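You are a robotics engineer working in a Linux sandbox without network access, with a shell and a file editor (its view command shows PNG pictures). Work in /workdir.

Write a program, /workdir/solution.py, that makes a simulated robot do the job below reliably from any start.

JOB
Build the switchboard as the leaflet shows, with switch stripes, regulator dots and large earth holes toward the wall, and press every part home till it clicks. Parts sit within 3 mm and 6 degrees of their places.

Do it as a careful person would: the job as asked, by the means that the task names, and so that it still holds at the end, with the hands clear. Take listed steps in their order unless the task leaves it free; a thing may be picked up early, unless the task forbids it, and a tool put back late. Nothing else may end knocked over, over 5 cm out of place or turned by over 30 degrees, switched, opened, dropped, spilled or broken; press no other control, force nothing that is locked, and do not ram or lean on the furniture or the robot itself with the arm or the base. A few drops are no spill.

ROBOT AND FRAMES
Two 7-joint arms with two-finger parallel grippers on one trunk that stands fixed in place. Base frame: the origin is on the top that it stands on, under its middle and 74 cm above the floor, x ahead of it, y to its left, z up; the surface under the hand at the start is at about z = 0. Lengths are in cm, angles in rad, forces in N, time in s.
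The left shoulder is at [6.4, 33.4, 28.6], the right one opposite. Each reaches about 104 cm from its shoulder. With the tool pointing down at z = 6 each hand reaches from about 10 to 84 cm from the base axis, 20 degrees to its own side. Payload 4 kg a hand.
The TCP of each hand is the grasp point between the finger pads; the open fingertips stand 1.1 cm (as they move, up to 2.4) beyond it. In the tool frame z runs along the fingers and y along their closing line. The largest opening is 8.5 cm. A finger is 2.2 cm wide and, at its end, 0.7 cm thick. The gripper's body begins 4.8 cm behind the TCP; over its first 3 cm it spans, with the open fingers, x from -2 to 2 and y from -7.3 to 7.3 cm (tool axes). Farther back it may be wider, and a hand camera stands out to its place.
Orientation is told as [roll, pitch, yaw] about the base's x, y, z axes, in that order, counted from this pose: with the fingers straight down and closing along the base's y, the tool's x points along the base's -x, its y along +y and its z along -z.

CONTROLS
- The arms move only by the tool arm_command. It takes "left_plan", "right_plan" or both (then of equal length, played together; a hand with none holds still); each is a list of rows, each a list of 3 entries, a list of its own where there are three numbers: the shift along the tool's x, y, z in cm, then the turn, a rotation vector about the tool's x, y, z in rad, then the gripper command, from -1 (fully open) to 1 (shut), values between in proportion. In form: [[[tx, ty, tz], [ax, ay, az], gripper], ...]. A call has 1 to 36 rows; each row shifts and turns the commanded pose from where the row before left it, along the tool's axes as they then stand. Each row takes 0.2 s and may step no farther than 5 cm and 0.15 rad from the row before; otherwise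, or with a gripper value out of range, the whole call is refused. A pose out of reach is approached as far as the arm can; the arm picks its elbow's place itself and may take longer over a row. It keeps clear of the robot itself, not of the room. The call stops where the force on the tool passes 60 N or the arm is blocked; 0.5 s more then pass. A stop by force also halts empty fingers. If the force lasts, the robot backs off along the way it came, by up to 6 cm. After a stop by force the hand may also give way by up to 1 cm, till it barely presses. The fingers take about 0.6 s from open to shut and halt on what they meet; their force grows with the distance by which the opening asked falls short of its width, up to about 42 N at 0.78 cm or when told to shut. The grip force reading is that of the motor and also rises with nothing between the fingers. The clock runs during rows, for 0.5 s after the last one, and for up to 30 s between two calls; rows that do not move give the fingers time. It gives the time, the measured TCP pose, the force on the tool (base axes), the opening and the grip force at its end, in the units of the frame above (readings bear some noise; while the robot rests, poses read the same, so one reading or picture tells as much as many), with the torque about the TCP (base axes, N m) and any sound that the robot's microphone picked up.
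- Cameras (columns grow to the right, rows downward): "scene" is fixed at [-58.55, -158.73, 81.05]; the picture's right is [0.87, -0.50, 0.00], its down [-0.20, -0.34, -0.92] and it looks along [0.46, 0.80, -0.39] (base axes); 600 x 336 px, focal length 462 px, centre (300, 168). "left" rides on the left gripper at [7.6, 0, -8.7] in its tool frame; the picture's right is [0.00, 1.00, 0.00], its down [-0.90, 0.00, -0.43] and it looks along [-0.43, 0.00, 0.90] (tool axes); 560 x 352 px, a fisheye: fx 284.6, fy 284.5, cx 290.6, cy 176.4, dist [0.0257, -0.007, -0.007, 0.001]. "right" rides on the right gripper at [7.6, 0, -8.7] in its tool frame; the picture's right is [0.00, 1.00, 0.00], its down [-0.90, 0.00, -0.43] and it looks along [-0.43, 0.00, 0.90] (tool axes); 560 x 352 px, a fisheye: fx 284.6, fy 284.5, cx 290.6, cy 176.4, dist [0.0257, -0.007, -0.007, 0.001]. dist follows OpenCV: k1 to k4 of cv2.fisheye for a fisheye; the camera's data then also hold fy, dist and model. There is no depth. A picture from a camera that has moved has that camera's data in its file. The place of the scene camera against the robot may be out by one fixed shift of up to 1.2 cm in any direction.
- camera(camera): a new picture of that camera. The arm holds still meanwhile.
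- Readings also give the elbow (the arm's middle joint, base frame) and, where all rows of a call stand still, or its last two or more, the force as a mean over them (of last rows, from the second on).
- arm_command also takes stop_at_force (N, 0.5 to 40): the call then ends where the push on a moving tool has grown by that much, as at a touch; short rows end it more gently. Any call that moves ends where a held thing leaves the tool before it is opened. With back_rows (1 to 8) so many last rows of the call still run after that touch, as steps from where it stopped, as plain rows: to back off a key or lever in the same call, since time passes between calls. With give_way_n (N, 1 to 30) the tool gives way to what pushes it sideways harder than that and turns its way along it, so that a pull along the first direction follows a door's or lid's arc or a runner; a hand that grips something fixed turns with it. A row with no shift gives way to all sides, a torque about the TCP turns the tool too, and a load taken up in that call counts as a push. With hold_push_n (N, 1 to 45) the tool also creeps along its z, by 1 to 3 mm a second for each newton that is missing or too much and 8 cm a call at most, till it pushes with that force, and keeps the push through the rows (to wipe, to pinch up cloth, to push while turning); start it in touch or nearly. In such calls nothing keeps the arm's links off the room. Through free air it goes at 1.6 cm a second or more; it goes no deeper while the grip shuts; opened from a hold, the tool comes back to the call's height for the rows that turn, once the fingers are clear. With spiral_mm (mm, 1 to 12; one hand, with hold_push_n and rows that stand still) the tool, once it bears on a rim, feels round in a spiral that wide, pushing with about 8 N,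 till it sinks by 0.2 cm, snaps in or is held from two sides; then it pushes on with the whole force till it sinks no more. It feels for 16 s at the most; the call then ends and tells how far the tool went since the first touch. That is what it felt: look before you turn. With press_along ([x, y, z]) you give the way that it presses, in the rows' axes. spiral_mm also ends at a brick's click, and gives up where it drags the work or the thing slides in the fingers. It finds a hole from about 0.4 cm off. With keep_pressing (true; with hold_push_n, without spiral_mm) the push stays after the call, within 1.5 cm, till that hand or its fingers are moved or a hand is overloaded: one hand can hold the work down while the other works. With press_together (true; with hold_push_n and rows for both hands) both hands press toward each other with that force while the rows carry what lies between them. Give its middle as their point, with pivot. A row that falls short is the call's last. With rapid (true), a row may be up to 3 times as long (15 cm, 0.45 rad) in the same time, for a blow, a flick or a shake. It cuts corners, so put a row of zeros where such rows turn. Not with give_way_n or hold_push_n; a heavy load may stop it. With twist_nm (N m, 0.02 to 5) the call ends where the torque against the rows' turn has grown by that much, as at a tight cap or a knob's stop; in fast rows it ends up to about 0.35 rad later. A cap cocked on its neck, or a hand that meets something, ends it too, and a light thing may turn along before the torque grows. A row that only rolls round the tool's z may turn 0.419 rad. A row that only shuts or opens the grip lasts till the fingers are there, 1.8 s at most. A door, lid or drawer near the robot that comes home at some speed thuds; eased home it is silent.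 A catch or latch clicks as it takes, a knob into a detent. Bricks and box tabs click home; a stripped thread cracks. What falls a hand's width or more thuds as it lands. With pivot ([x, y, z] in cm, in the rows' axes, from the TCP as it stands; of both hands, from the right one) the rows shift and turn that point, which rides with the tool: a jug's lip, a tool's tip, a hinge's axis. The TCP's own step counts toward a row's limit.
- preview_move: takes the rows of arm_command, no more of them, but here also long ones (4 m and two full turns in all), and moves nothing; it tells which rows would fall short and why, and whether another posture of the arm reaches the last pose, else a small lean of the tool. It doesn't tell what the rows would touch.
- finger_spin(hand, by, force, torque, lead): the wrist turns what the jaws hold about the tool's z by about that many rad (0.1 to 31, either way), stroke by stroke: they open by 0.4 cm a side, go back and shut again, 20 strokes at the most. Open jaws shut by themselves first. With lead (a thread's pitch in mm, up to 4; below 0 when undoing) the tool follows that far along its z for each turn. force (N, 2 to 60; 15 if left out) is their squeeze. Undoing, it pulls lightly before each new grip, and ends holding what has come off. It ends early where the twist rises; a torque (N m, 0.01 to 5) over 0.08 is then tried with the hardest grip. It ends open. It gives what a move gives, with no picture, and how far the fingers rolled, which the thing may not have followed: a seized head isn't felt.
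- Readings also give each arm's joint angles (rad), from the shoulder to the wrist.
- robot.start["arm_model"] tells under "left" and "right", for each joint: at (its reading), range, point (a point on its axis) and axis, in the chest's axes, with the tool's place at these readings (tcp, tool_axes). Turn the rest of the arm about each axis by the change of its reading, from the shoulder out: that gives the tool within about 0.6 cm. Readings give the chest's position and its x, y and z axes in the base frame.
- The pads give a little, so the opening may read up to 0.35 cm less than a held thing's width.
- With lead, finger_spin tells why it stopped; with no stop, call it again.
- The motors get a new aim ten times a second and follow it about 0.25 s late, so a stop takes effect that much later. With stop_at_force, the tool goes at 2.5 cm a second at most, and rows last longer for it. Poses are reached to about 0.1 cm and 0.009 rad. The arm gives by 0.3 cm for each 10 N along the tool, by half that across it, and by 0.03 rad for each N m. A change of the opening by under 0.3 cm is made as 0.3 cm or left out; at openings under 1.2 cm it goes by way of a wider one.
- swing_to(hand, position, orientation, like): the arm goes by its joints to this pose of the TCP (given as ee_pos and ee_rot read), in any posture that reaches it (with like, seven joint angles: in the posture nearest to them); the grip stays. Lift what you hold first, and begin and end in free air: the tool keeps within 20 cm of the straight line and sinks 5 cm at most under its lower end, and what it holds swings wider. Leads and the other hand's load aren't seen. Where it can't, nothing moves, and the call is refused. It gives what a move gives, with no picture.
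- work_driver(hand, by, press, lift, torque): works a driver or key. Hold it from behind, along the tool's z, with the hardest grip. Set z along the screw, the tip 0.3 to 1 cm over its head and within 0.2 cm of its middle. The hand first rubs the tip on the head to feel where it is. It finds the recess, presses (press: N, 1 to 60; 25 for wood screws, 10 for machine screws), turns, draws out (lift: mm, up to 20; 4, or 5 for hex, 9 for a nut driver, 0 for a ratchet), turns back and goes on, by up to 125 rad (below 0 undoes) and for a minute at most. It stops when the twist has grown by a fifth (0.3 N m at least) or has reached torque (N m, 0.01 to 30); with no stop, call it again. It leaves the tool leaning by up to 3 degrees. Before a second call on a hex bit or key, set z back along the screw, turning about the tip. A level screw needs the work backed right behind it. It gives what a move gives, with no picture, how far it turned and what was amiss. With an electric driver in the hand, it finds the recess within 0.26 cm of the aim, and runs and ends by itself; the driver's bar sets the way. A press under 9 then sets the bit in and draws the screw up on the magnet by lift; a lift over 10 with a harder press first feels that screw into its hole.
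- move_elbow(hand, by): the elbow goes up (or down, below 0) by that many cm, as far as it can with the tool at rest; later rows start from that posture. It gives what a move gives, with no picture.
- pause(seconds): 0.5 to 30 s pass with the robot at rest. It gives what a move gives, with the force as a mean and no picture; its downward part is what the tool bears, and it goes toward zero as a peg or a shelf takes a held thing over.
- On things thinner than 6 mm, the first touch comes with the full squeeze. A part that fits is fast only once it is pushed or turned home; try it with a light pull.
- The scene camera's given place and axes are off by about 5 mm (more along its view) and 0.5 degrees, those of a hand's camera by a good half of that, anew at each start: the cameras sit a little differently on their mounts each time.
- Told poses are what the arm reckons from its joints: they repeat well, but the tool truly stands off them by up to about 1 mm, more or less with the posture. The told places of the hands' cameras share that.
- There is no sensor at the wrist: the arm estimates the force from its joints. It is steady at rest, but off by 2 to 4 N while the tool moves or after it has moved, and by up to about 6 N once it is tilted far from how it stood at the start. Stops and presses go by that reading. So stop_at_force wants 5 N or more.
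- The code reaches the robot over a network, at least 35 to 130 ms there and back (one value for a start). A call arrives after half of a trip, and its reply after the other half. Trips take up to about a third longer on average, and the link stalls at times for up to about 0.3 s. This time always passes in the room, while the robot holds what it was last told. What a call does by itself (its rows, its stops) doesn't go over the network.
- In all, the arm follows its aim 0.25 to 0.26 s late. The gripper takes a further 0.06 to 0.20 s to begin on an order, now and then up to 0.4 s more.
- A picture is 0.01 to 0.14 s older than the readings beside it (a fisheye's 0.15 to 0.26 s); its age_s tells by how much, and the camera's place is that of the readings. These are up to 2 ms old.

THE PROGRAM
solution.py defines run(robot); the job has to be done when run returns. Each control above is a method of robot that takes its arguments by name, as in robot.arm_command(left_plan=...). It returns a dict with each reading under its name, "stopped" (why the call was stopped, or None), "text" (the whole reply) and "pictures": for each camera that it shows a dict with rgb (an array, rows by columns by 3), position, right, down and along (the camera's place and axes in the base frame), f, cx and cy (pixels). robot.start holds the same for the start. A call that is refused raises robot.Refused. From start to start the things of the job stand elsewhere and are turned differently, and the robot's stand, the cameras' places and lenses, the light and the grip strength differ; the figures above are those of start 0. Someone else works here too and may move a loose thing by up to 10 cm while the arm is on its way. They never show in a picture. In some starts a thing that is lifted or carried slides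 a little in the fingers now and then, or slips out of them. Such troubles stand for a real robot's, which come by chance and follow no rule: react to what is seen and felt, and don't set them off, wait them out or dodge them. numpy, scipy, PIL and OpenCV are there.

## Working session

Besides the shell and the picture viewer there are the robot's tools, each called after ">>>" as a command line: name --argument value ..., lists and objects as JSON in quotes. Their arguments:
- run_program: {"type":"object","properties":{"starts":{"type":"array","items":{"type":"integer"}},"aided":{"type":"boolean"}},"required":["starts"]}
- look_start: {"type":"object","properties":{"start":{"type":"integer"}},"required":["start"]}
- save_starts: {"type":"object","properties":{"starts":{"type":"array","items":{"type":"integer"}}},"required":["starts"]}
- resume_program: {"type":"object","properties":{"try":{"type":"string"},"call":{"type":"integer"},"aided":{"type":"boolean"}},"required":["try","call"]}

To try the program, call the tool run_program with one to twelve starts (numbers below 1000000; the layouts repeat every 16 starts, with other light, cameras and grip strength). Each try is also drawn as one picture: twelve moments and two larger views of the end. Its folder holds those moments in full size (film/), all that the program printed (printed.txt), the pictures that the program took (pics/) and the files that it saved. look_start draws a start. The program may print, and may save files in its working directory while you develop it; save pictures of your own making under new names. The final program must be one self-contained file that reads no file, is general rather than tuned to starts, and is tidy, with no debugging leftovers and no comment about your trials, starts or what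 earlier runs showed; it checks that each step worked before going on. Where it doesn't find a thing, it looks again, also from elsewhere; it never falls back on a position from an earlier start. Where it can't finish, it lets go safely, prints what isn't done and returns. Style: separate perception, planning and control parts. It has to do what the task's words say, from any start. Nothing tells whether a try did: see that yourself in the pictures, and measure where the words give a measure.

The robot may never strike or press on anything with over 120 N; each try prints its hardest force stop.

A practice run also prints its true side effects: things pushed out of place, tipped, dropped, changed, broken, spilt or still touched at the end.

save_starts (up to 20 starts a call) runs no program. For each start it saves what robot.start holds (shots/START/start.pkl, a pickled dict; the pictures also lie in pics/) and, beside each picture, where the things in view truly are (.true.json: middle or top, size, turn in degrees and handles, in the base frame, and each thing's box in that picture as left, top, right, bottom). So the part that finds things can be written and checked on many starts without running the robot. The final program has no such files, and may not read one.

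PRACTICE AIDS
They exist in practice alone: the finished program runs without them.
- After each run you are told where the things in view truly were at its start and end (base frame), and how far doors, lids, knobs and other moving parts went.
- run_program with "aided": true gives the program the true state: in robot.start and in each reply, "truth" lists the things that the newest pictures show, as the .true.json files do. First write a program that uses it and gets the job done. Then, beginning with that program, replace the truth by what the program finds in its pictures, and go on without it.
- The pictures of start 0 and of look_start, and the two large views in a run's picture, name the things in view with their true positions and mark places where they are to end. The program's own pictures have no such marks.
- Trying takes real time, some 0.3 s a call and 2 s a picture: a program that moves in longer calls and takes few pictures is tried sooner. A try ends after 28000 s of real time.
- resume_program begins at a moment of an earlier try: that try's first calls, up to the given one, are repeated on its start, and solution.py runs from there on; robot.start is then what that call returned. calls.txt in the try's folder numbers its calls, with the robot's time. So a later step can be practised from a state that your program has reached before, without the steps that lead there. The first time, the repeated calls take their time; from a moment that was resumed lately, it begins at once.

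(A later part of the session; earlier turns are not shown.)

```bash
cd /workdir; cat src/g_space.py
```

```text
# ======================================================================================
# Planning: room to move
# ======================================================================================

HOVER = 7.0
AMPLE = 4.0
TUCKED = np.array([[0, -0.05, 0, 1.25, 0, 1.9, 0], [0, -0.3, 0, 1.25, 0, 1.9, 0]])


def carried(tools, balls):
    """Balls that ride with the tool, for each tool pose."""
    centres = balls[:, :3] @ np.swapaxes(tools[..., :3, :3], -1, -2) + tools[..., None, :3, 3]
    return np.concatenate([centres, np.broadcast_to(balls[:, 3:], centres.shape[:-1] + (1,))], -1)


def lowest(balls):
    return (balls[..., 2] - balls[..., 3]).min(-1)


def cheapest_path(costs, true_cost):
    """The steps from node 0 to node 1, or None. The hopeful costs are corrected as steps come into question."""
    checked = set()
    while len(checked) < 800:
        total, before = dijkstra(costs, indices=0, return_predecessors=True)
        if not np.isfinite(total[1]):
            break
        steps = [(before[1], 1)]
        while steps[0][0] != 0:
            steps.insert(0, (before[steps[0][0]], steps[0][0]))
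        if checked.issuperset(steps):
            return steps
        for a, b in set(steps) - checked:
            costs[a, b] = costs[b, a] = true_cost(a, b)
            checked |= {(a, b), (b, a)}
    return None


@dataclass
class Station:
    """A tool pose that an arm can come down to, with the posture from which it does so."""
    side: str
    tool: np.ndarray
    hover: np.ndarray
    joints: np.ndarray
    cost: float
    index: int


class Space:
    """The room that one arm has among boxes and balls."""

    def __init__(self, side, kinematics, boxes, *balls):
        self.side, self.kinematics, self.balls = side, kinematics, np.concatenate([MAST_BALLS, *balls])
        self.boxes = [(box, box.corners().min(0), box.corners().max(0)) for box in MAST_BOXES + boxes]

    def gap(self, balls, own_column=False):
        """For each set of balls its distance from the things in the room, up to AMPLE."""
        centres, radii = balls[..., :3].reshape(-1, 3), balls[..., 3].reshape(-1)
        gaps = np.full(len(radii), AMPLE)
        bottoms, reach = centres[:, 2] - radii, AMPLE + radii.max(initial=0)
        low, high = centres.min(0, initial=np.inf) - reach, centres.max(0, initial=-np.inf) + reach
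        for box, box_low, box_high in self.boxes:
            if (box_low < high).all() and (box_high > low).all():
                near = np.flatnonzero(bottoms < box_high[2] + AMPLE)
                gaps[near] = np.minimum(gaps[near], box.distance(centres[near]) - radii[near])
        others = np.concatenate([self.balls, self.kinematics.column]) if own_column else self.balls
        others = others[((others[:, :3] + others[:, 3:] > low) & (others[:, :3] - others[:, 3:] < high)).all(1)]
        if len(others):
            gaps = np.minimum(gaps, (cdist(centres, others[:, :3]) - others[:, 3]).min(1) - radii - 0.7)
        return gaps.reshape(balls.shape[:-1]).min(-1)

    def arm_gap(self, joints, hand):
        """The gap around the links, and between the upper arm and the hand."""
        elbow, wrist, tool = self.kinematics.forward(joints)
        balls = carried(tool, hand)
        own = line_distance(balls[..., :3], self.kinematics.shoulder, elbow[..., None, :]) - balls[..., 3]
        return np.minimum(self.gap(self.kinematics.links(elbow, wrist)), own.min(-1) - LINK_RADIUS) - 1

    def clearance(self, joints, hand):
        balls = carried(self.kinematics.forward(joints)[2], hand)
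        return np.minimum.reduce([self.gap(balls, True), lowest(balls), self.arm_gap(joints, hand)])

    def stations(self, tools, hand, start, extra=0.0, away=HOVER * Z):
        """The tool poses that can be reached in a straight line from this far away, cheapest first."""
        hovers = shifted(tools, away)
        (joints, cost), (above, cost_above) = self.kinematics.postures(tools), self.kinematics.postures(hovers)
        cost = np.where(np.abs(above - joints).max(-1) < 0.7, np.maximum(cost, cost_above), np.inf)
        wrists = tools[:, :3, 3] - self.kinematics.hand_length * tools[:, :3, 2]
        across = ramp(wrists[:, 0], 20, 0) * ramp(wrists[:, 1] * np.sign(self.kinematics.shoulder[1]), 20, 5)
        cost = 3 * cost + swing_time(start, above) + (extra + 25 * across)[:, None]
        rows = np.flatnonzero(np.isfinite(cost).any(1) & (lowest(carried(tools, hand)) > 0.15))
        way = np.stack([tools[rows] + share * (hovers - tools)[rows] for share in (0, 0.25, 0.55, 1)])
        gaps = self.gap(carried(way, hand), True).min(0)
        rows, gaps = rows[gaps > 0.15], gaps[gaps > 0.15]
        choices = np.argsort(cost[rows], 1)[:, :4]
        pairs = rows[:, None], choices
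        arm_gaps = self.arm_gap(np.stack([joints[pairs], above[pairs]]), hand).min(0)
        cost = cost[pairs] + np.where(arm_gaps > 0.15, 12 * ramp(arm_gaps, 2.5, 0), np.inf)
        cost += (30 * ramp(gaps, 1.0, 0) + 6 * ramp(gaps, 3, 0))[:, None]
        found = [Station(self.side, tools[row], hovers[row], above[row, choice[costs.argmin()]], costs.min(), row)
                 for row, choice, costs in zip(rows, choices, cost) if np.isfinite(costs.min())]
        return sorted(found, key=lambda station: station.cost)

    def nearest_postures(self, tools, like):
        joints, cost = self.kinematics.postures(tools)
        distance = np.abs(joints - like[:, None]).sum(-1) + 0.2 * cost
        return joints[np.arange(len(tools)), distance.argmin(1)][np.isfinite(distance.min(1))]

    def detours(self, start, goal):
        """Postures that may lead round what lies between two others."""
        share = np.linspace(0, 1, 5)[:, None]
        between = start + share * (goal - start)
        tools = self.kinematics.forward(between)[2]
        tools[:, :3, 3] = tools[0, :3, 3] + share * (tools[-1, :3, 3] - tools[0, :3, 3])
        inward = unit((self.kinematics.shoulder - tools[:, :3, 3]) * [1, 1, 0])
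        steps = (0, 0), (6, 0), (14, 0), (26, 0), (6, 12), (8, -12), (24, 14)
        shifts = [up * Z + back * inward for up, back in steps] + [5 * Z + 14 * X]
        moved = [self.nearest_postures(shifted(tools, shift), between) for shift in shifts]
        tucked = [np.where([0, 1, 1, 1, 1, 1, 0], tuck * self.kinematics.signs, between) for tuck in TUCKED]
        swung = [end + np.outer([-0.6, -0.3, 0.3, 0.6], np.eye(7)[0]) for end in (start, goal)]
        postures = np.concatenate([*moved, *tucked, *swung])
        postures = np.concatenate([postures, postures + np.random.normal(0, 0.25, postures.shape)])
        return np.clip(postures, self.kinematics.limits[0] + 0.1, self.kinematics.limits[1] - 0.1)

    def swing_cost(self, first, second, hand, surcharge, margin):
        """The cost of going straight by the joints; infinite where the arm would come too near to something."""
        count = int(np.abs(second - first) @ [70, 70, 40, 50, 25, 30, 10] / 3) + 3
        joints = np.linspace(first, second, count)
        points = self.kinematics.forward(joints)[2][:, :3, 3]
        way = np.r_[0, np.cumsum(np.linalg.norm(np.diff(points, axis=0), axis=1))]
        clearance = self.clearance(joints, hand)
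        wanted = np.minimum(clearance[0] + 0.08 * way, clearance[-1] + 0.08 * (way[-1] - way)) - 0.3
        if (clearance < np.minimum(wanted, margin)).any():
            return np.inf
        return swing_time(first, second) + float(surcharge(points)[1:] @ np.diff(way))

    def route(self, start, goal, hand, surcharge):
        """Postures to swing through; surcharge(points) tells how unwelcome each place of the tool is."""
        if self.swing_cost(start, goal, hand, surcharge, 2.5) < swing_time(start, goal) + 2:
            return self.short_swings(start, goal)
        for margin in (2.5, 2.0, 1.2, 0.8, 0.8):
            nodes = self.detours(start, goal)
            nodes = np.concatenate([[start, goal], nodes[self.clearance(nodes, hand) > margin]])
            path = cheapest_path(swing_time(nodes[:, None], nodes[None]),
                                 lambda a, b: self.swing_cost(nodes[a], nodes[b], hand, surcharge, margin))
            if path:
                return [joints for a, b in path for joints in self.short_swings(nodes[a], nodes[b])]
        raise Trouble("there is no clear way for the arm")

    def short_swings(self, first, second):
        """Divides a swing until the tool keeps near the straight line in each piece."""
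        points = self.kinematics.forward(np.linspace(first, second, 21))[2][:, :3, 3]
        straying = line_distance(points, points[0], points[-1] + 1e-6).max()
        if straying < 14 and points[:, 2].min() > min(points[0, 2], points[-1, 2]) - 3:
            return [second]
        middle = (first + second) / 2
        return self.short_swings(first, middle) + self.short_swings(middle, second)
```

```bash
cd /workdir; cat src/a_head.py src/bb_robot.py src/i_arm.py
```

```text
"""Builds the modular switchboard with two arms and their hand cameras.

Sections: geometry, the product, perception, planning, control, the job.
Lengths are in cm, angles in rad, forces in N. A pose is a 4 x 4 matrix.
"""
import itertools
import re
import warnings
from dataclasses import dataclass, field, replace

import cv2
import numpy as np
from scipy import ndimage
from scipy.optimize import linear_sum_assignment
from scipy.sparse.csgraph import dijkstra
from scipy.spatial import ConvexHull
from scipy.spatial.distance import cdist
from scipy.spatial.transform import Rotation

# ======================================================================================
# Geometry
# ======================================================================================

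X, Y, Z = np.eye(3)
POINTING_DOWN = np.diag([-1.0, 1.0, -1.0])


class Trouble(Exception):
    """A step did not work; the job looks again and tries anew."""


class DeadEnd(Exception):
    """Trying again would not help."""


def unit(v):
    return v / np.maximum(np.linalg.norm(v, axis=-1, keepdims=True), 1e-9)


def turn(vector):
    return Rotation.from_rotvec(vector).as_matrix()


def turn_vector(matrix):
    return Rotation.from_matrix(matrix).as_rotvec()


def turn_between(first, second):
    """The least turn from one direction to another."""
    axis = np.cross(unit(first), unit(second))
    return turn(unit(axis) * np.arctan2(np.linalg.norm(axis), unit(first) @ unit(second)))


def pose(position=(0, 0, 0), axes=np.eye(3)):
    result = np.eye(4)
    result[:3, :3], result[:3, 3] = axes, position
    return result


def flat_pose(x, y, z, yaw):
    c, s = np.cos(yaw), np.sin(yaw)
    return np.array([[c, -s, 0, x], [s, c, 0, y], [0, 0, 1, z], [0, 0, 0, 1.0]])


def inverse(a):
    return pose(-a[:3, :3].T @ a[:3, 3], a[:3, :3].T)


def place(a, points):
    return np.asarray(points, float) @ a[:3, :3].T + a[:3, 3]


def shifted(a, shift):
    result = np.array(a)
    result[..., :3, 3] += shift
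    return result


def yaw_of(a):
    return np.arctan2(a[1, 0], a[0, 0])


def apart(a, b):
    """Horizontal distance between two points."""
    return float(np.hypot(a[0] - b[0], a[1] - b[1]))


def pose_gap(a, b):
    return np.linalg.norm(a[:3, 3] - b[:3, 3]), np.linalg.norm(turn_vector(a[:3, :3].T @ b[:3, :3]))


def tool_axes(yaw, tilt=0.0):
    """Tool axes with the camera toward yaw; a tilt above 0 lifts the camera."""
    return turn(Z * (yaw + np.pi)) @ turn(Y * tilt) @ POINTING_DOWN


def grid(*axes):
    return np.stack(np.meshgrid(*axes, indexing="ij"), -1).reshape(-1, len(axes)).astype(float)


@dataclass
class Box:
    frame: np.ndarray
    half: np.ndarray

    @staticmethod
    def between(frame, low, high):
        low, high = np.array(low, float), np.array(high, float)
        return Box(frame @ pose((low + high) / 2), (high - low) / 2)

    def corners(self, margin=0.0):
        return place(self.frame, grid([-1, 1], [-1, 1], [-1, 1]) * (self.half + margin))

    def distance(self, points):
        excess = np.abs((points - self.frame[:3, 3]) @ self.frame[:3, :3]) - self.half
        outside = np.maximum(excess, 0)
        return np.sqrt((outside * outside).sum(-1)) + np.minimum(excess.max(-1), 0)

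    def hides(self, points, eye):
        """Whether the box lies between each point and the eye."""
        start, line = (points - self.frame[:3, 3]) @ self.frame[:3, :3], (eye - points) @ self.frame[:3, :3] + 1e-9
        middle, half = -start / line, np.abs(self.half / line)
        return np.maximum((middle - half).max(-1), 0) < np.minimum((middle + half).min(-1), 1)


def line_distance(points, start, end):
    line, offset = end - start, points - start
    share = np.clip((offset * line).sum(-1) / (line * line).sum(-1), 0, 1)
    return np.linalg.norm(offset - share[..., None] * line, axis=-1)


def balls_along(start, end, count, radius):
    """Balls as rows of x, y, z and radius."""
    centres = np.linspace(start, end, count, axis=-2)
    return np.concatenate([centres, np.full(centres.shape[:-1] + (1,), radius)], -1)


# ======================================================================================
# The robot's shape and kinematics
# ======================================================================================

SIDES = ("left", "right")
WIDEST = 8.5
LINK_RADIUS = 5.0
MAST_BALLS = np.concatenate([balls_along([0, 0, 1], [0, 0, 5.5], 3, 5.1), [[-15, 0, 87, 11]]])
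MAST_BOXES = [Box.between(pose(), (-13.5, -3.6, 8.8), (8.5, 3.6, 12.9)),
              Box.between(pose((-1.3, 0, 12), turn(Y * -0.23)), (-3.8, -3, 0), (3.2, 3, 80))]


def fingertip(opening):
    """How far the fingertips stand beyond the TCP."""
    return np.sqrt(32.66 - (opening / 2 - 0.5) ** 2) - 3.29


def hand_balls(opening, narrowest):
    """The hand in the tool's frame, for all openings between these two."""
    inner, tip = opening / 2, fingertip(narrowest)
    half = [(x, inner + out, tip - back, 0) for x in (-1.1, 0, 1.1) for out, back in ((0, 0), (0.7, 0), (1.4, 0.6))]
    half += [(x, inner + 0.7, tip - back, 0.8) for x in (-0.45, 0.45) for back in (1.3, 2.4, 3.5)]
    half += [(0, inner + 1.2, tip - 5.5, 2.1), (0, inner / 2 + 3.4, -5.4, 2.1), (0, 5.4, -7.5, 2.2),
             (0, 2, -7, 2.3), (5.8, 2.6, -15.2, 2.6)]
    middle = [(8.1, 0, -9.9, 2.4), (5, 0, -11.5, 2.2), (-3.8, 0, -10.2, 2.6)]
    return np.concatenate([half, np.array(half) * [1, -1, 1, 1], middle, balls_along(Z * -12.5, Z * -31, 6, 4.4)])


def finger_boxes(tool, opening):
    """What the fingers hide from their own camera."""
    inner, tip = opening / 2, fingertip(opening)
    spans = [(1.1, inner, inner + 1.45, tip - 4, tip), (1.9, inner, inner + 3.2, tip - 6.5, tip - 3.7),
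             (1.9, inner / 2, 7.5, -8, min(-4.2, tip - 7.5))]
    return [Box.between(tool @ flat_pose(0, 0, 0, yaw), (-x, near, back), (x, far, front))
            for yaw in (0, np.pi) for x, near, far, back, front in spans]


def joint_turns(angles, axis):
    """Rotation matrices about y (axis 1) or z (axis 2)."""
    first, second = (axis + 1) % 3, (axis + 2) % 3
    result = np.zeros(np.shape(angles) + (3, 3))
    result[..., axis, axis] = 1
    result[..., first, first] = result[..., second, second] = np.cos(angles)
    result[..., second, first] = np.sin(angles)
    result[..., first, second] = -result[..., second, first]
    return result


def chain(angles):
    """The rotation of joints that turn about z, y, z and so on."""
    result = joint_turns(angles[0], 2)
    for index, angle in enumerate(angles[1:]):
        result = result @ joint_turns(angle, 1 + index % 2)
    return result


def wrapped(angle):
    return (angle + np.pi) % (2 * np.pi) - np.pi


class Kinematics:
    """One arm, measured from the robot's model of it stretched straight up."""
    SWIVELS = np.array([0, 0.45, -0.45, 0.95, -0.95, 1.5, -1.5])

    def __init__(self, model, chest):
        points, axes = np.array(model["point"]) + chest, unit(np.array(model["axis"]))
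        tool = pose(np.array(model["tcp"]) + chest, Rotation.from_matrix(np.transpose(model["tool_axes"])).as_matrix())
        for index in reversed(range(7)):
            undo = pose(points[index], turn(-axes[index] * model["at"][index])) @ pose(-points[index])
            points[index + 1:], axes[index + 1:] = place(undo, points[index + 1:]), axes[index + 1:] @ undo[:3, :3].T
            tool = undo @ tool
        self.signs = np.sign((axes * [Z, Y, Z, Y, Z, Y, Z]).sum(1))
        self.limits = np.array(model["range"]).T
        self.shoulder = np.r_[points[0, :2], points[1, 2]]
        self.upper_arm = np.array([0, points[2, 1] - points[0, 1], points[3, 2] - points[1, 2]])
        self.forearm = np.array([0, points[4, 1] - points[2, 1], points[5, 2] - points[3, 2]])
        self.hand_length = tool[2, 3] - points[5, 2]
        self.tool_axes = tool[:3, :3]
        self.column = balls_along(self.shoulder * [1, 1, 0.05], self.shoulder, 8, LINK_RADIUS + 0.3)

    def forward(self, joints):
        """Elbow, wrist and tool pose for any array of postures."""
        angles = np.moveaxis(joints * self.signs, -1, 0)
        upper = chain(angles[:2])
        lower = upper @ chain(angles[2:4])
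        hand = lower @ chain(angles[4:])
        elbow = self.shoulder + upper @ self.upper_arm
        wrist = elbow + lower @ self.forearm
        tool = np.zeros(elbow.shape[:-1] + (4, 4))
        tool[..., :3, :3], tool[..., 3, 3] = hand @ self.tool_axes, 1
        tool[..., :3, 3] = wrist + hand[..., 2] * self.hand_length
        return elbow, wrist, tool

    def links(self, elbow, wrist):
        shoulder = np.broadcast_to(self.shoulder, elbow.shape)
        return np.concatenate([balls_along(shoulder, elbow, 9, LINK_RADIUS + 0.4)[..., 1:, :],
                               balls_along(elbow, wrist, 7, LINK_RADIUS)[..., 1:, :]], -2)

    def balls(self, joints, opening):
        """The whole arm in one posture."""
        elbow, wrist, tool = self.forward(joints)
        hand = hand_balls(opening, opening)
        hand = np.column_stack([place(tool, hand[:, :3]), hand[:, 3]])
        return np.concatenate([self.column, self.links(elbow, wrist), hand[hand[:, 3] > 0]])

    def postures(self, tools):
        """All elbow-up postures for each tool pose, and how awkward each is (infinite if impossible)."""
        (_, first, upper), (_, second, lower), swivel = self.upper_arm, self.forearm, self.SWIVELS
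        hand = tools[:, None, :3, :3] @ self.tool_axes.T
        wrist = tools[:, None, :3, 3] - hand[..., 2] * self.hand_length - self.shoulder
        excess = (wrist ** 2).sum(-1) - self.upper_arm @ self.upper_arm - self.forearm @ self.forearm
        with np.errstate(invalid="ignore", divide="ignore"):
            a, b = 2 * upper * lower, 2 * first * lower * np.sin(swivel)
            bend = np.arctan2(b, a) + np.arccos((excess - 2 * first * second * np.cos(swivel)) / np.hypot(a, b))
            local = self.upper_arm + chain([swivel, bend]) @ self.forearm
            radius = np.hypot(wrist[..., 0], wrist[..., 1])
            heading = np.arctan2(wrist[..., 1], wrist[..., 0]) - np.arcsin(local[..., 1] / radius)
            lean = (np.arctan2(np.sqrt(radius ** 2 - local[..., 1] ** 2), wrist[..., 2])
                    - np.arctan2(local[..., 0], local[..., 2]))
            rest = np.swapaxes(chain([heading, lean, swivel, bend]), -1, -2) @ hand
            angles = np.stack(np.broadcast_arrays(
                heading, lean, swivel, bend, np.arctan2(rest[..., 1, 2], rest[..., 0, 2]),
                np.arccos(np.clip(rest[..., 2, 2], -1, 1)), np.arctan2(rest[..., 2, 1], -rest[..., 2, 0])), -1)
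        flipped = angles * [1, 1, 1, 1, 1, -1, 1] + np.array([0, 0, 0, 0, np.pi, 0, np.pi])
        joints = np.nan_to_num(wrapped(np.concatenate([angles, flipped], 1)) * self.signs, nan=np.pi)
        room = np.minimum(joints - self.limits[0], self.limits[1] - joints).min(-1)
        size = np.abs(joints)
        cost = 2 * size[..., 2] + 3 * ramp(room, 0.25, 0) + 5 * ramp(size[..., 3], 0.75, 0.3)
        cost += 3 * ramp(size[..., 4], 1.6, 3) + 3 * ramp(size[..., 0], 2.0, 3)
        return joints, np.where((room > 0.05) & (size[..., 3] > 0.3), cost, np.inf)


def swing_time(first, second):
    return 0.8 + 2.9 * np.abs(first - second).max(-1)


# ======================================================================================
# Control
# ======================================================================================

class Refusal(Trouble):
    """The robot would not begin a move."""


class Arm:
    """Moves one arm and keeps its readings. Rows count from the aim, which is the commanded pose."""

    def __init__(self, robot, side, sounds):
        self.robot, self.side, self.sounds = robot, side, sounds
        self.kinematics = Kinematics(robot.start["arm_model"][side], np.array(robot.start["chest position"]))
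        self.mount = np.eye(4)
        self.read(robot.start)
        self.aim, self.asked_opening = self.tool, WIDEST
        self.blank = self.picture(robot.start)
        self.camera = inverse(self.tool) @ self.blank.frame

    def read(self, reply):
        side = self.side
        axes = Rotation.from_euler("xyz", reply[side + "_ee_rot"]).as_matrix() @ POINTING_DOWN
        self.tool, self.joints = pose(reply[side + "_ee_pos"], axes), np.array(reply[side + "_joint angles"])
        self.opening, self.push = reply[side + "_opening"], reply[side + "_ft_force"][2]
        self.sounds += re.findall("snap|pop", str(reply.get("heard")))

    def call(self, control, goal, **arguments):
        """Runs a control that moves toward the goal; tells whether it ran to its end."""
        try:
            reply = control(**arguments)
        except self.robot.Refused as refusal:
            raise Refusal(f"the {self.side} arm refused a move: {refusal}") from refusal
        self.read(reply)
        short = any("out of reach" in key for key in reply)
        self.aim = self.tool if short or reply["stopped"] else goal
        if short and pose_gap(self.tool, goal)[0] > 0.3:
            raise Trouble(f"the {self.side} arm fell short of its aim")
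        return not reply["stopped"]

    def row(self, shift=np.zeros(3), spin=np.zeros(3)):
        return [shift.tolist(), spin.tolist(), float(np.clip(1 - 2 * self.asked_opening / WIDEST, -1, 1))]

    def line(self, goal, step=4.0, **options):
        """Goes straight to the goal; tells whether nothing stopped it."""
        start, axes = self.aim, self.aim[:3, :3]
        shift, spin = goal[:3, 3] - start[:3, 3], turn_vector(axes.T @ goal[:3, :3])
        count = int(np.clip(np.ceil(max(np.linalg.norm(shift) / step, np.linalg.norm(spin) / 0.12)), 1, 36))
        rows = []
        for _ in range(count):
            rows.append(self.row(axes.T @ shift / count, spin / count))
            axes = axes @ turn(spin / count)
        done = self.call(self.robot.arm_command, goal, **{self.side + "_plan": rows}, **options)
        if not done and np.linalg.norm(shift) > 0.1:
            way = unit(shift) * (unit(shift) @ (self.tool - start)[:3, 3])
            self.aim = pose(start[:3, 3] + way, goal[:3, :3] if np.linalg.norm(spin) < 0.01 else self.tool[:3, :3])
        return done

    def feel(self, goal, force, step=0.4):
        """Goes slowly to the goal; tells whether it got there without meeting this force."""
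        return self.line(goal, step, stop_at_force=force)

    def seek(self, force):
        """Feels round for a hole under what the tool holds, and pushes that down into it."""
        self.call(self.robot.arm_command, self.aim, **{self.side + "_plan": [self.row()] * 2},
                  hold_push_n=force, spiral_mm=3, press_along=(-self.aim[2, :3]).tolist())
        self.aim = self.tool

    def back_off(self, goal):
        """Goes straight to the goal, though the fingers report on the way that they are empty now."""
        if not self.line(goal) and not self.line(goal):
            raise Trouble(f"the {self.side} hand is caught")

    def grip(self, opening):
        if opening != self.asked_opening:
            self.asked_opening = opening
            self.line(self.aim)

    def swing(self, joints, tool=None, splits=3):
        """Goes by the joints; where the robot will not do that in one piece, in shorter ones or in a line."""
        tool = self.kinematics.forward(joints)[2] if tool is None else tool
        with warnings.catch_warnings(action="ignore"):
            angles = Rotation.from_matrix(tool[:3, :3] @ POINTING_DOWN).as_euler("xyz")
        try:
            return self.call(self.robot.swing_to, tool, hand=self.side, position=tool[:3, 3].tolist(),
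                             orientation=angles.tolist(), like=joints.tolist())
        except Refusal:
            if splits == 0:
                return self.line(tool)
            return self.swing((self.joints + joints) / 2, None, splits - 1) and self.swing(joints, tool, splits - 1)

    def ease(self):
        """Takes the aim up to where the tool is, so that it no longer pushes."""
        lag = self.tool[2, 3] - self.aim[2, 3]
        if lag > 0.15:
            self.line(shifted(self.aim, (lag - 0.08) * Z))

    def picture(self, reply):
        picture = Picture.from_reply(reply["pictures"][self.side], self.mount)
        picture.hide(finger_boxes(self.tool, self.opening), 0.12)
        return picture

    def look(self):
        self.read(self.robot.pause(seconds=0.5))
        return self.picture(self.robot.camera(camera=self.side))
```

```bash
cd /workdir; cat src/j_job.py
```

```text
# ======================================================================================
# The job
# ======================================================================================

HARDEST_PRESS = 52.0


class Job:
    def __init__(self, robot):
        self.sounds = []    # the clicks and pops since the last part was taken
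        self.arms = {side: Arm(robot, side, self.sounds) for side in SIDES}
        self.overview = Picture.from_reply(robot.start["pictures"]["scene"])
        self.scene = self.planner = None
        self.load = None    # (part, grasp) while the active arm holds something
        self.pressed = []   # the seats at which a part has been pressed

    @property
    def arm(self):
        return self.arms[self.planner.active]

    @property
    def clicked(self):
        return self.sounds[-1:] == ["snap"]

    def build(self):
        self.find_bearings()
        for arm in sorted(self.arms.values(), key=lambda arm: -apart(arm.kinematics.shoulder, self.scene.board[:3, 3])):
            self.retry(self.measure_board, arm.side)
            self.retry(self.survey, [arm.side], 250)
        for seat in SEATS:
            self.retry(self.fill, seat, attempts=10)

    def retry(self, step, *arguments, attempts=3):
        for attempt in range(attempts):
            try:
                if attempt:
                    self.get_clear()
                return step(*arguments)
            except (Trouble, ValueError, LookupError) as trouble:   # the last two: a picture that nothing fits
                if attempt == attempts - 1:
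                    raise
                print(f"Trying again, since {trouble}.")

    def finish(self):
        """Lets go of what is held, and takes both hands away."""
        if self.planner is None or self.planner.active is None:
            return
        try:
            self.get_clear()
        except Trouble:
            self.let_go()
        for side in SIDES:
            self.retry(self.park, side)

    # ---- getting about

    def follow(self, arm, goal, hand, tool=None):
        route = self.planner.route(arm.side, goal, hand, self.load is not None)
        for joints in route:
            done = arm.swing(joints, tool if joints is route[-1] else None)
            self.check_load()
            if not done:
                raise Trouble(f"the {arm.side} arm was stopped on its way")

    def park(self, side):
        arm, goal = self.arms[side], self.planner.parked[side]
        if pose_gap(arm.tool, arm.kinematics.forward(goal)[2])[0] > 1.5:
            self.follow(arm, goal, hand_balls(arm.opening, arm.opening))

    def travel(self, station, opening=None):
        """Brings the station's arm to hover there, with the other arm out of the way."""
        self.park(next(side for side in SIDES if side != station.side))
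        self.planner.active = station.side
        arm = self.arm
        if opening is not None:
            arm.grip(opening)
        hand = hand_balls(arm.opening, arm.opening)
        if self.load is not None:
            hand = np.concatenate([hand, load_balls(self.load[0].kind, self.load[1].hold)])
        distance, angle = pose_gap(arm.aim, station.hover)
        if distance < 2.5 and angle < 0.3 and np.abs(arm.joints - station.joints).max() < 0.5:
            arm.back_off(station.hover)
            self.check_load()
        else:
            self.follow(arm, station.joints, hand, station.hover)

    def check_load(self):
        if self.load is not None and self.arm.opening < self.load[1].width - 0.6:
            part, self.load = self.load[0], None
            self.scene.note_loss(self.arm.tool[:3, 3])
            raise Trouble(f"the {part.kind.name} slipped out of the fingers")

    def get_clear(self):
        """After trouble: lifts the hand and sets down what it holds."""
        if self.planner.active is None:
            return
        arm = self.arm
        if self.load is None and arm.asked_opening < arm.opening - 0.5:
            arm.grip(arm.opening + 0.8)
        arm.back_off(shifted(arm.aim, max(0.0, 9.0 - arm.aim[2, 3]) * Z))
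        if self.load is not None:
            self.deliver(self.planner.any_goal(arm.side, *self.load), None)

    def let_go(self):
        """Sets the load down on whatever is under it."""
        arm, above = self.arm, self.arm.aim
        if self.load is not None:
            arm.feel(shifted(above, (2.5 - above[2, 3]) * Z), 8, 1.5)
            self.load = None
            arm.grip(min(arm.opening + 1, WIDEST))
            arm.back_off(above)

    # ---- looking

    def take_picture(self):
        picture = self.arm.look()
        other = next(arm for arm in self.arms.values() if arm is not self.arm)
        picture.robot = np.concatenate([MAST_BALLS, other.kinematics.balls(other.joints, other.opening),
                                        self.arm.kinematics.balls(self.arm.joints, self.arm.opening)[:20]])
        return picture

    def look_from(self, station):
        self.travel(station, WIDEST)
        picture = self.take_picture()
        self.scene.note_leaflet(picture)
        self.scene.note(picture)
        return picture

    def find_bearings(self):
        """Finds the board, the leaflet and the wall, from higher up if the first pictures do not show them."""
        pictures = [self.overview] + [arm.blank for arm in self.arms.values()]
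        for attempt in range(4):
            board, strength = find_board(pictures)
            if strength > 1.0:
                break
            for arm in self.arms.values():
                arm.line(shifted(arm.aim, (12 if attempt == 0 else 0) * Z))
                arm.line(arm.aim @ flat_pose(0, 0, 0, -1.3 * np.sign(arm.joints[6]) * arm.kinematics.signs[6]))
                pictures.append(arm.look())
        else:
            raise Trouble("the board is not to be seen")
        self.scene = Scene(find_board(pictures, facing_wall(board, pictures))[0])
        for picture in pictures:
            self.scene.note_from_afar(picture)
        for picture in pictures[1:]:
            self.scene.note_cover(picture)
        self.planner = Planner(self.scene, self.arms)

    def all_round(self, views):
        """Yields a station for each of four headings, the nearest first; views(yaw) gives those for one heading."""
        headings = list(yaw_of(self.scene.board) + np.arange(4) * np.pi / 2)
        while headings:
            offers = [views(yaw) for yaw in headings]
            best = int(np.argmin([stations[0].cost if stations else np.inf for stations in offers]))
            headings.pop(best)
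            yield from offers[best][:1]

    def round_about(self, point):
        return self.all_round(lambda yaw: self.planner.any_views(point, [yaw - 0.35, yaw, yaw + 0.35], (24, 29, 36)))

    def measure_board(self, side):
        """Looks at the empty board from all round; that gives its place and the camera's own error."""
        scene, arm, pictures = self.scene, self.arms[side], []
        for station in self.all_round(lambda yaw: self.planner.board_views(side, yaw)):
            self.travel(station, WIDEST)
            pictures.append(self.take_picture())
            arm.back_off(station.tool)
            pictures.append(self.take_picture())
            arm.back_off(station.hover)
        if len(pictures) < 4:
            raise Trouble(f"the {side} hand cannot look at the board")
        board, correction, fit = calibrate(pictures, find_board(pictures, scene.board)[0])
        if fit < 0.75:
            raise Trouble("the board's edges are not clear")
        scene.board = scene.boards[side] = board
        arm.mount = arm.mount @ correction
        for picture in pictures:
            picture.frame = picture.frame @ correction
            scene.note_leaflet(picture)
        for picture in pictures[::2]:
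            scene.note(picture)

    def survey(self, sides, least_area):
        """Looks for missing parts as long as a view shows this many square cm that are unsearched."""
        for _ in range(20):
            if not self.scene.missing():
                break
            station, area = self.planner.best_survey(sides)
            if area < least_area:
                break
            self.look_from(station)

    def look_closely(self, part, yaws):
        for station in self.planner.any_views(part.centre, yaws, (20, 26))[:1]:
            self.look_from(station)

    def hunt(self, centre, suspect=None):
        """Looks at a place from all round for missing parts in any pose, or to measure a suspect part anew."""
        scene, pictures, stations = self.scene, [], self.round_about(centre)
        while (suspect or scene.missing()) and (station := next(stations, None)):
            pictures.append(self.look_from(station))
        if suspect in scene.parts:
            scene.parts.remove(suspect)
            scene.search_again(centre, 5)
        if len(pictures) > 1:
            scene.note_strays(pictures, centre)

    def account(self):
        """Seeks whatever is missing, first around the places where parts were lost."""
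        scene = self.scene
        for loss in scene.losses[:4]:
            for centre in scene.haunts(loss):
                self.hunt(centre)
        scene.losses.clear()
        self.survey(SIDES, 10)

    def inspect(self, kind):
        """Looks again at the faces of the parts that might be of this kind."""
        scene = self.scene
        doubtful = [part for part in scene.parts if kind in part.doubts]
        for part in sorted(doubtful, key=lambda part: (scene.spare(part.kind) <= 0, part.doubts[kind])):
            if kind in scene.missing():
                self.look_closely(part, np.arctan2(*part.pose[1::-1, 2]) + np.linspace(-0.8, 0.8, 5))

    def search_everywhere(self):
        scene = self.scene
        scene.puzzles.clear()
        scene.parts = [part for part in scene.parts if part.stray or part.kind is COVER]
        scene.search_again(scene.board[:3, 3], 60)
        self.survey(SIDES, 3)
        for centre in scene.haunts(scene.board[:3, 3]) + scene.chief_puzzles():
            self.hunt(centre)

    def parts_for(self, seat):
        """The loose parts of the seat's kind, the handiest first; searches for one if none is known."""
        def known():
            return [part for part in self.scene.parts if part.kind is seat.kind]

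        for search in [self.account] + [lambda: self.inspect(seat.kind), self.search_everywhere] * 2:
            if not known():
                search()
        if not known():
            raise DeadEnd(f"no {seat.kind.name} is to be found")
        return sorted(known(), key=lambda part: (not part.upright, apart(part.centre, self.arm.tool[:3, 3])))

    # ---- working

    def fill(self, seat):
        """Brings a part to the seat, by way of the table where it has to be turned or handed over."""
        scene = self.scene
        for _ in range(8):
            self.account()
            fallen = scene.fallen_into(seat)
            if fallen and seat not in self.pressed:
                scene.parts.remove(fallen)
                self.sounds.clear()
            else:
                move = self.approach(seat)
                self.take(move)
                if not self.deliver(move.goal, seat):
                    continue
            self.pressed.append(seat)
            scene.losses.append(seat.pose(scene.board)[:3, 3])   # until it is known to be home
            self.retry(self.press, seat, attempts=2)
            scene.losses.pop()
            scene.seated.append(seat)
            return
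        raise Trouble(f"the {seat.kind.name} does not come to stand upright")

    def choose(self, seat, preferred):
        """The next move for the seat. Strays on the board go first, and so does the cover if it is in the way."""
        scene, parts = self.scene, self.parts_for(seat)
        strays = [part for part in scene.parts if part.stray and (part in parts or scene.on_board(part))]
        over = [part for part in scene.parts if part.kind is COVER and part.box.distance(parts[0].centre) < 2]
        for group in ([part for part in strays + parts + over if part is preferred], strays, parts, over):
            move = self.planner.next_move(group, seat)
            if move:
                return move
        self.hunt(parts[0].centre, parts[0])
        raise Trouble(f"no hand could take a {seat.kind.name}")

    def approach(self, seat):
        """Hovers over a part for the seat, which has just been measured; gives the move for it."""
        visited = None
        for _ in range(12):
            move = self.choose(seat, visited)
            part, again, visited = move.part, move.part is visited, None
            if len(part.failed) > 1 + 2 * part.stray:
                self.hunt(part.centre, part)
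            elif again and part.age > 1:
                self.look_closely(part, np.random.uniform(0, 2 * np.pi) + np.arange(3) * 2.1)
            else:
                distance, angle = pose_gap(self.arms[move.pick.side].tool, move.pick.hover)
                self.reach(move)
                if again and distance < 2.5 and angle < 0.3:
                    return move
                self.scene.note(self.take_picture())
                visited = part
        raise Trouble(f"the {seat.kind.name} cannot be made out")

    def reach(self, move):
        try:
            self.travel(move.pick, move.grasp.opening)
        except Trouble:
            move.part.failed.append(move.pick.tool)
            raise

    def take(self, move):
        arm, part, grasp = self.arm, move.part, move.grasp
        part.failed.append(move.pick.tool)
        part.age = 99
        if not arm.feel(move.pick.tool, 10, 0.6):
            arm.back_off(move.pick.hover)
            raise Trouble(f"the fingers met something at the {part.kind.name}")
        for opening in [grasp.width - 0.9] * (grasp.width > 2.1) + [0]:
            arm.grip(opening)
            if abs(arm.opening - grasp.width) > 0.45:
                arm.grip(grasp.opening)
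                arm.back_off(move.pick.hover)
                raise Trouble(f"the fingers did not get the {part.kind.name}")
        self.scene.parts.remove(part)
        self.load = part, grasp
        self.sounds.clear()
        arm.back_off(move.pick.hover)
        self.check_load()

    def deliver(self, goal, seat):
        """Carries the load to its goal and lets go of it there; tells whether that is its seat."""
        part, entries = self.load[0], 0
        for _ in range(5):
            self.travel(goal.station)
            if not self.see_load() and goal.seating:
                raise Trouble(f"the {part.kind.name} does not show between the fingers as it should")
            arm, grasp = self.arm, self.load[1]
            exact = self.planner.goal_at(arm.side, part, grasp, goal.target, goal.seating, arm.joints)
            if exact is None:
                goal = self.planner.any_goal(arm.side, part, grasp)
            elif pose_gap(exact.station.hover, arm.tool)[1] > 0.3:
                goal = exact
            elif not goal.seating:
                self.stand(exact)
                return False
            elif self.insert(exact, seat):
                return True
            elif (entries := entries + 1) == 2:
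                self.scene.losses.append(goal.target[:3, 3])   # a missing part may lie there
                break
        raise Trouble(f"the {part.kind.name} does not go into its place")

    def see_load(self):
        """Measures how the load sits between the fingers; tells whether it showed clearly."""
        (part, grasp), picture, tool = self.load, self.take_picture(), self.arm.tool
        self.check_load()
        hold, fit = measure_hold(picture, tool, part.kind, grasp.meant)
        clear = fit > (0.15 if part.kind.shape.smooth else 0.4)
        if clear:
            self.load = part, replace(grasp, hold=hold)
        picture.hide([part.kind.shape.box(tool @ self.load[1].hold)], 0.4)
        if part.kind is not COVER:
            self.scene.note(picture)
        return clear

    def stand(self, goal):
        arm, (part, grasp), station = self.arm, self.load, goal.station
        self.travel(station)
        for force in (6, 9):
            arm.feel(shifted(station.tool, -0.2 * Z), force, 0.5)
            self.check_load()
            if arm.tool[2, 3] < station.tool[2, 3] + 0.6:
                break
        if arm.tool[2, 3] > station.tool[2, 3] + grasp.slack:
            self.scene.distrust(goal.target[:3, 3])
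            self.load = part, replace(grasp, slack=grasp.slack + 0.8)   # or it hangs lower than it looks
            arm.back_off(station.hover)
            raise Trouble(f"the {part.kind.name} met something on its way down")
        arm.ease()
        self.load = None
        self.scene.parts.append(Part(part.kind, goal.target, part.doubts))
        arm.grip(grasp.opening)
        arm.back_off(station.hover)

    def insert(self, goal, seat):
        """Pushes the held part into its seat and lets go; if it does not enter, lifts it again and says so."""
        arm, (part, grasp) = self.arm, self.load
        kind, home = part.kind, goal.target @ inverse(grasp.hold)
        tips = lowest(carried(home, hand_balls(grasp.width, grasp.width))) - self.scene.board[2, 3]
        self.travel(goal.station)
        if arm.feel(shifted(home, (kind.sink + 0.9) * Z), 10, 0.6):
            arm.feel(shifted(home, max(0.0, 0.1 - tips) * Z), kind.entry_force, 0.25)
        self.check_load()
        if kind.sink - kind.least_entry < arm.tool[2, 3] - home[2, 3] < kind.sink + 0.3:
            arm.seek(10)
            self.check_load()
        if arm.tool[2, 3] - home[2, 3] > kind.sink - kind.least_entry:
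            arm.back_off(goal.station.hover)
            return False
        arm.ease()
        self.load = None
        arm.grip(grasp.width + 0.8)
        arm.back_off(shifted(goal.station.hover, 0.5 * Z))
        return True

    def press(self, seat):
        """Presses the part with the fingertips until it clicks."""
        kind = seat.kind
        station, home = self.planner.press_station(seat)
        self.travel(station, kind.press_opening)
        arm = self.arm
        if arm.feel(shifted(home, (kind.sink + 0.3) * Z), 12, 0.6):
            arm.feel(shifted(home, -0.7 * Z), 22, 0.25)
        for _ in range(14):
            if self.clicked or arm.push > HARDEST_PRESS or arm.tool[2, 3] > home[2, 3] + kind.sink - 0.3:
                break
            arm.line(shifted(arm.aim, -0.3 * Z))
        arm.back_off(shifted(station.hover, 2 * Z))
        arm.grip(WIDEST)
        if not self.clicked:
            raise Trouble(f"the {kind.name} did not click home")
        self.check_seat(seat)

    def check_seat(self, seat):
        """Makes sure that a picture shows the part in its place."""
        for station in itertools.chain([None], self.round_about(seat.pose(self.scene.board)[:3, 3])):
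            if station:
                self.travel(station, WIDEST)
            if shows_seated(self.take_picture(), seat.kind, seat.pose(self.scene.boards[self.arm.side])):
                return
        raise Trouble(f"the {seat.kind.name} does not show in its place")


def run(robot):
    np.random.seed(0)
    job = Job(robot)
    for step in (job.build, job.finish):
        try:
            step()
        except Exception as trouble:   # whatever ends the work, the hands still have to let go and clear off
            print(f"Stopped, since {trouble}.")
    undone = [seat.kind.name for seat in SEATS if job.scene is None or seat not in job.scene.seated]
    print("Not fitted: " + ", ".join(undone) if undone else "The switchboard is built.")
```

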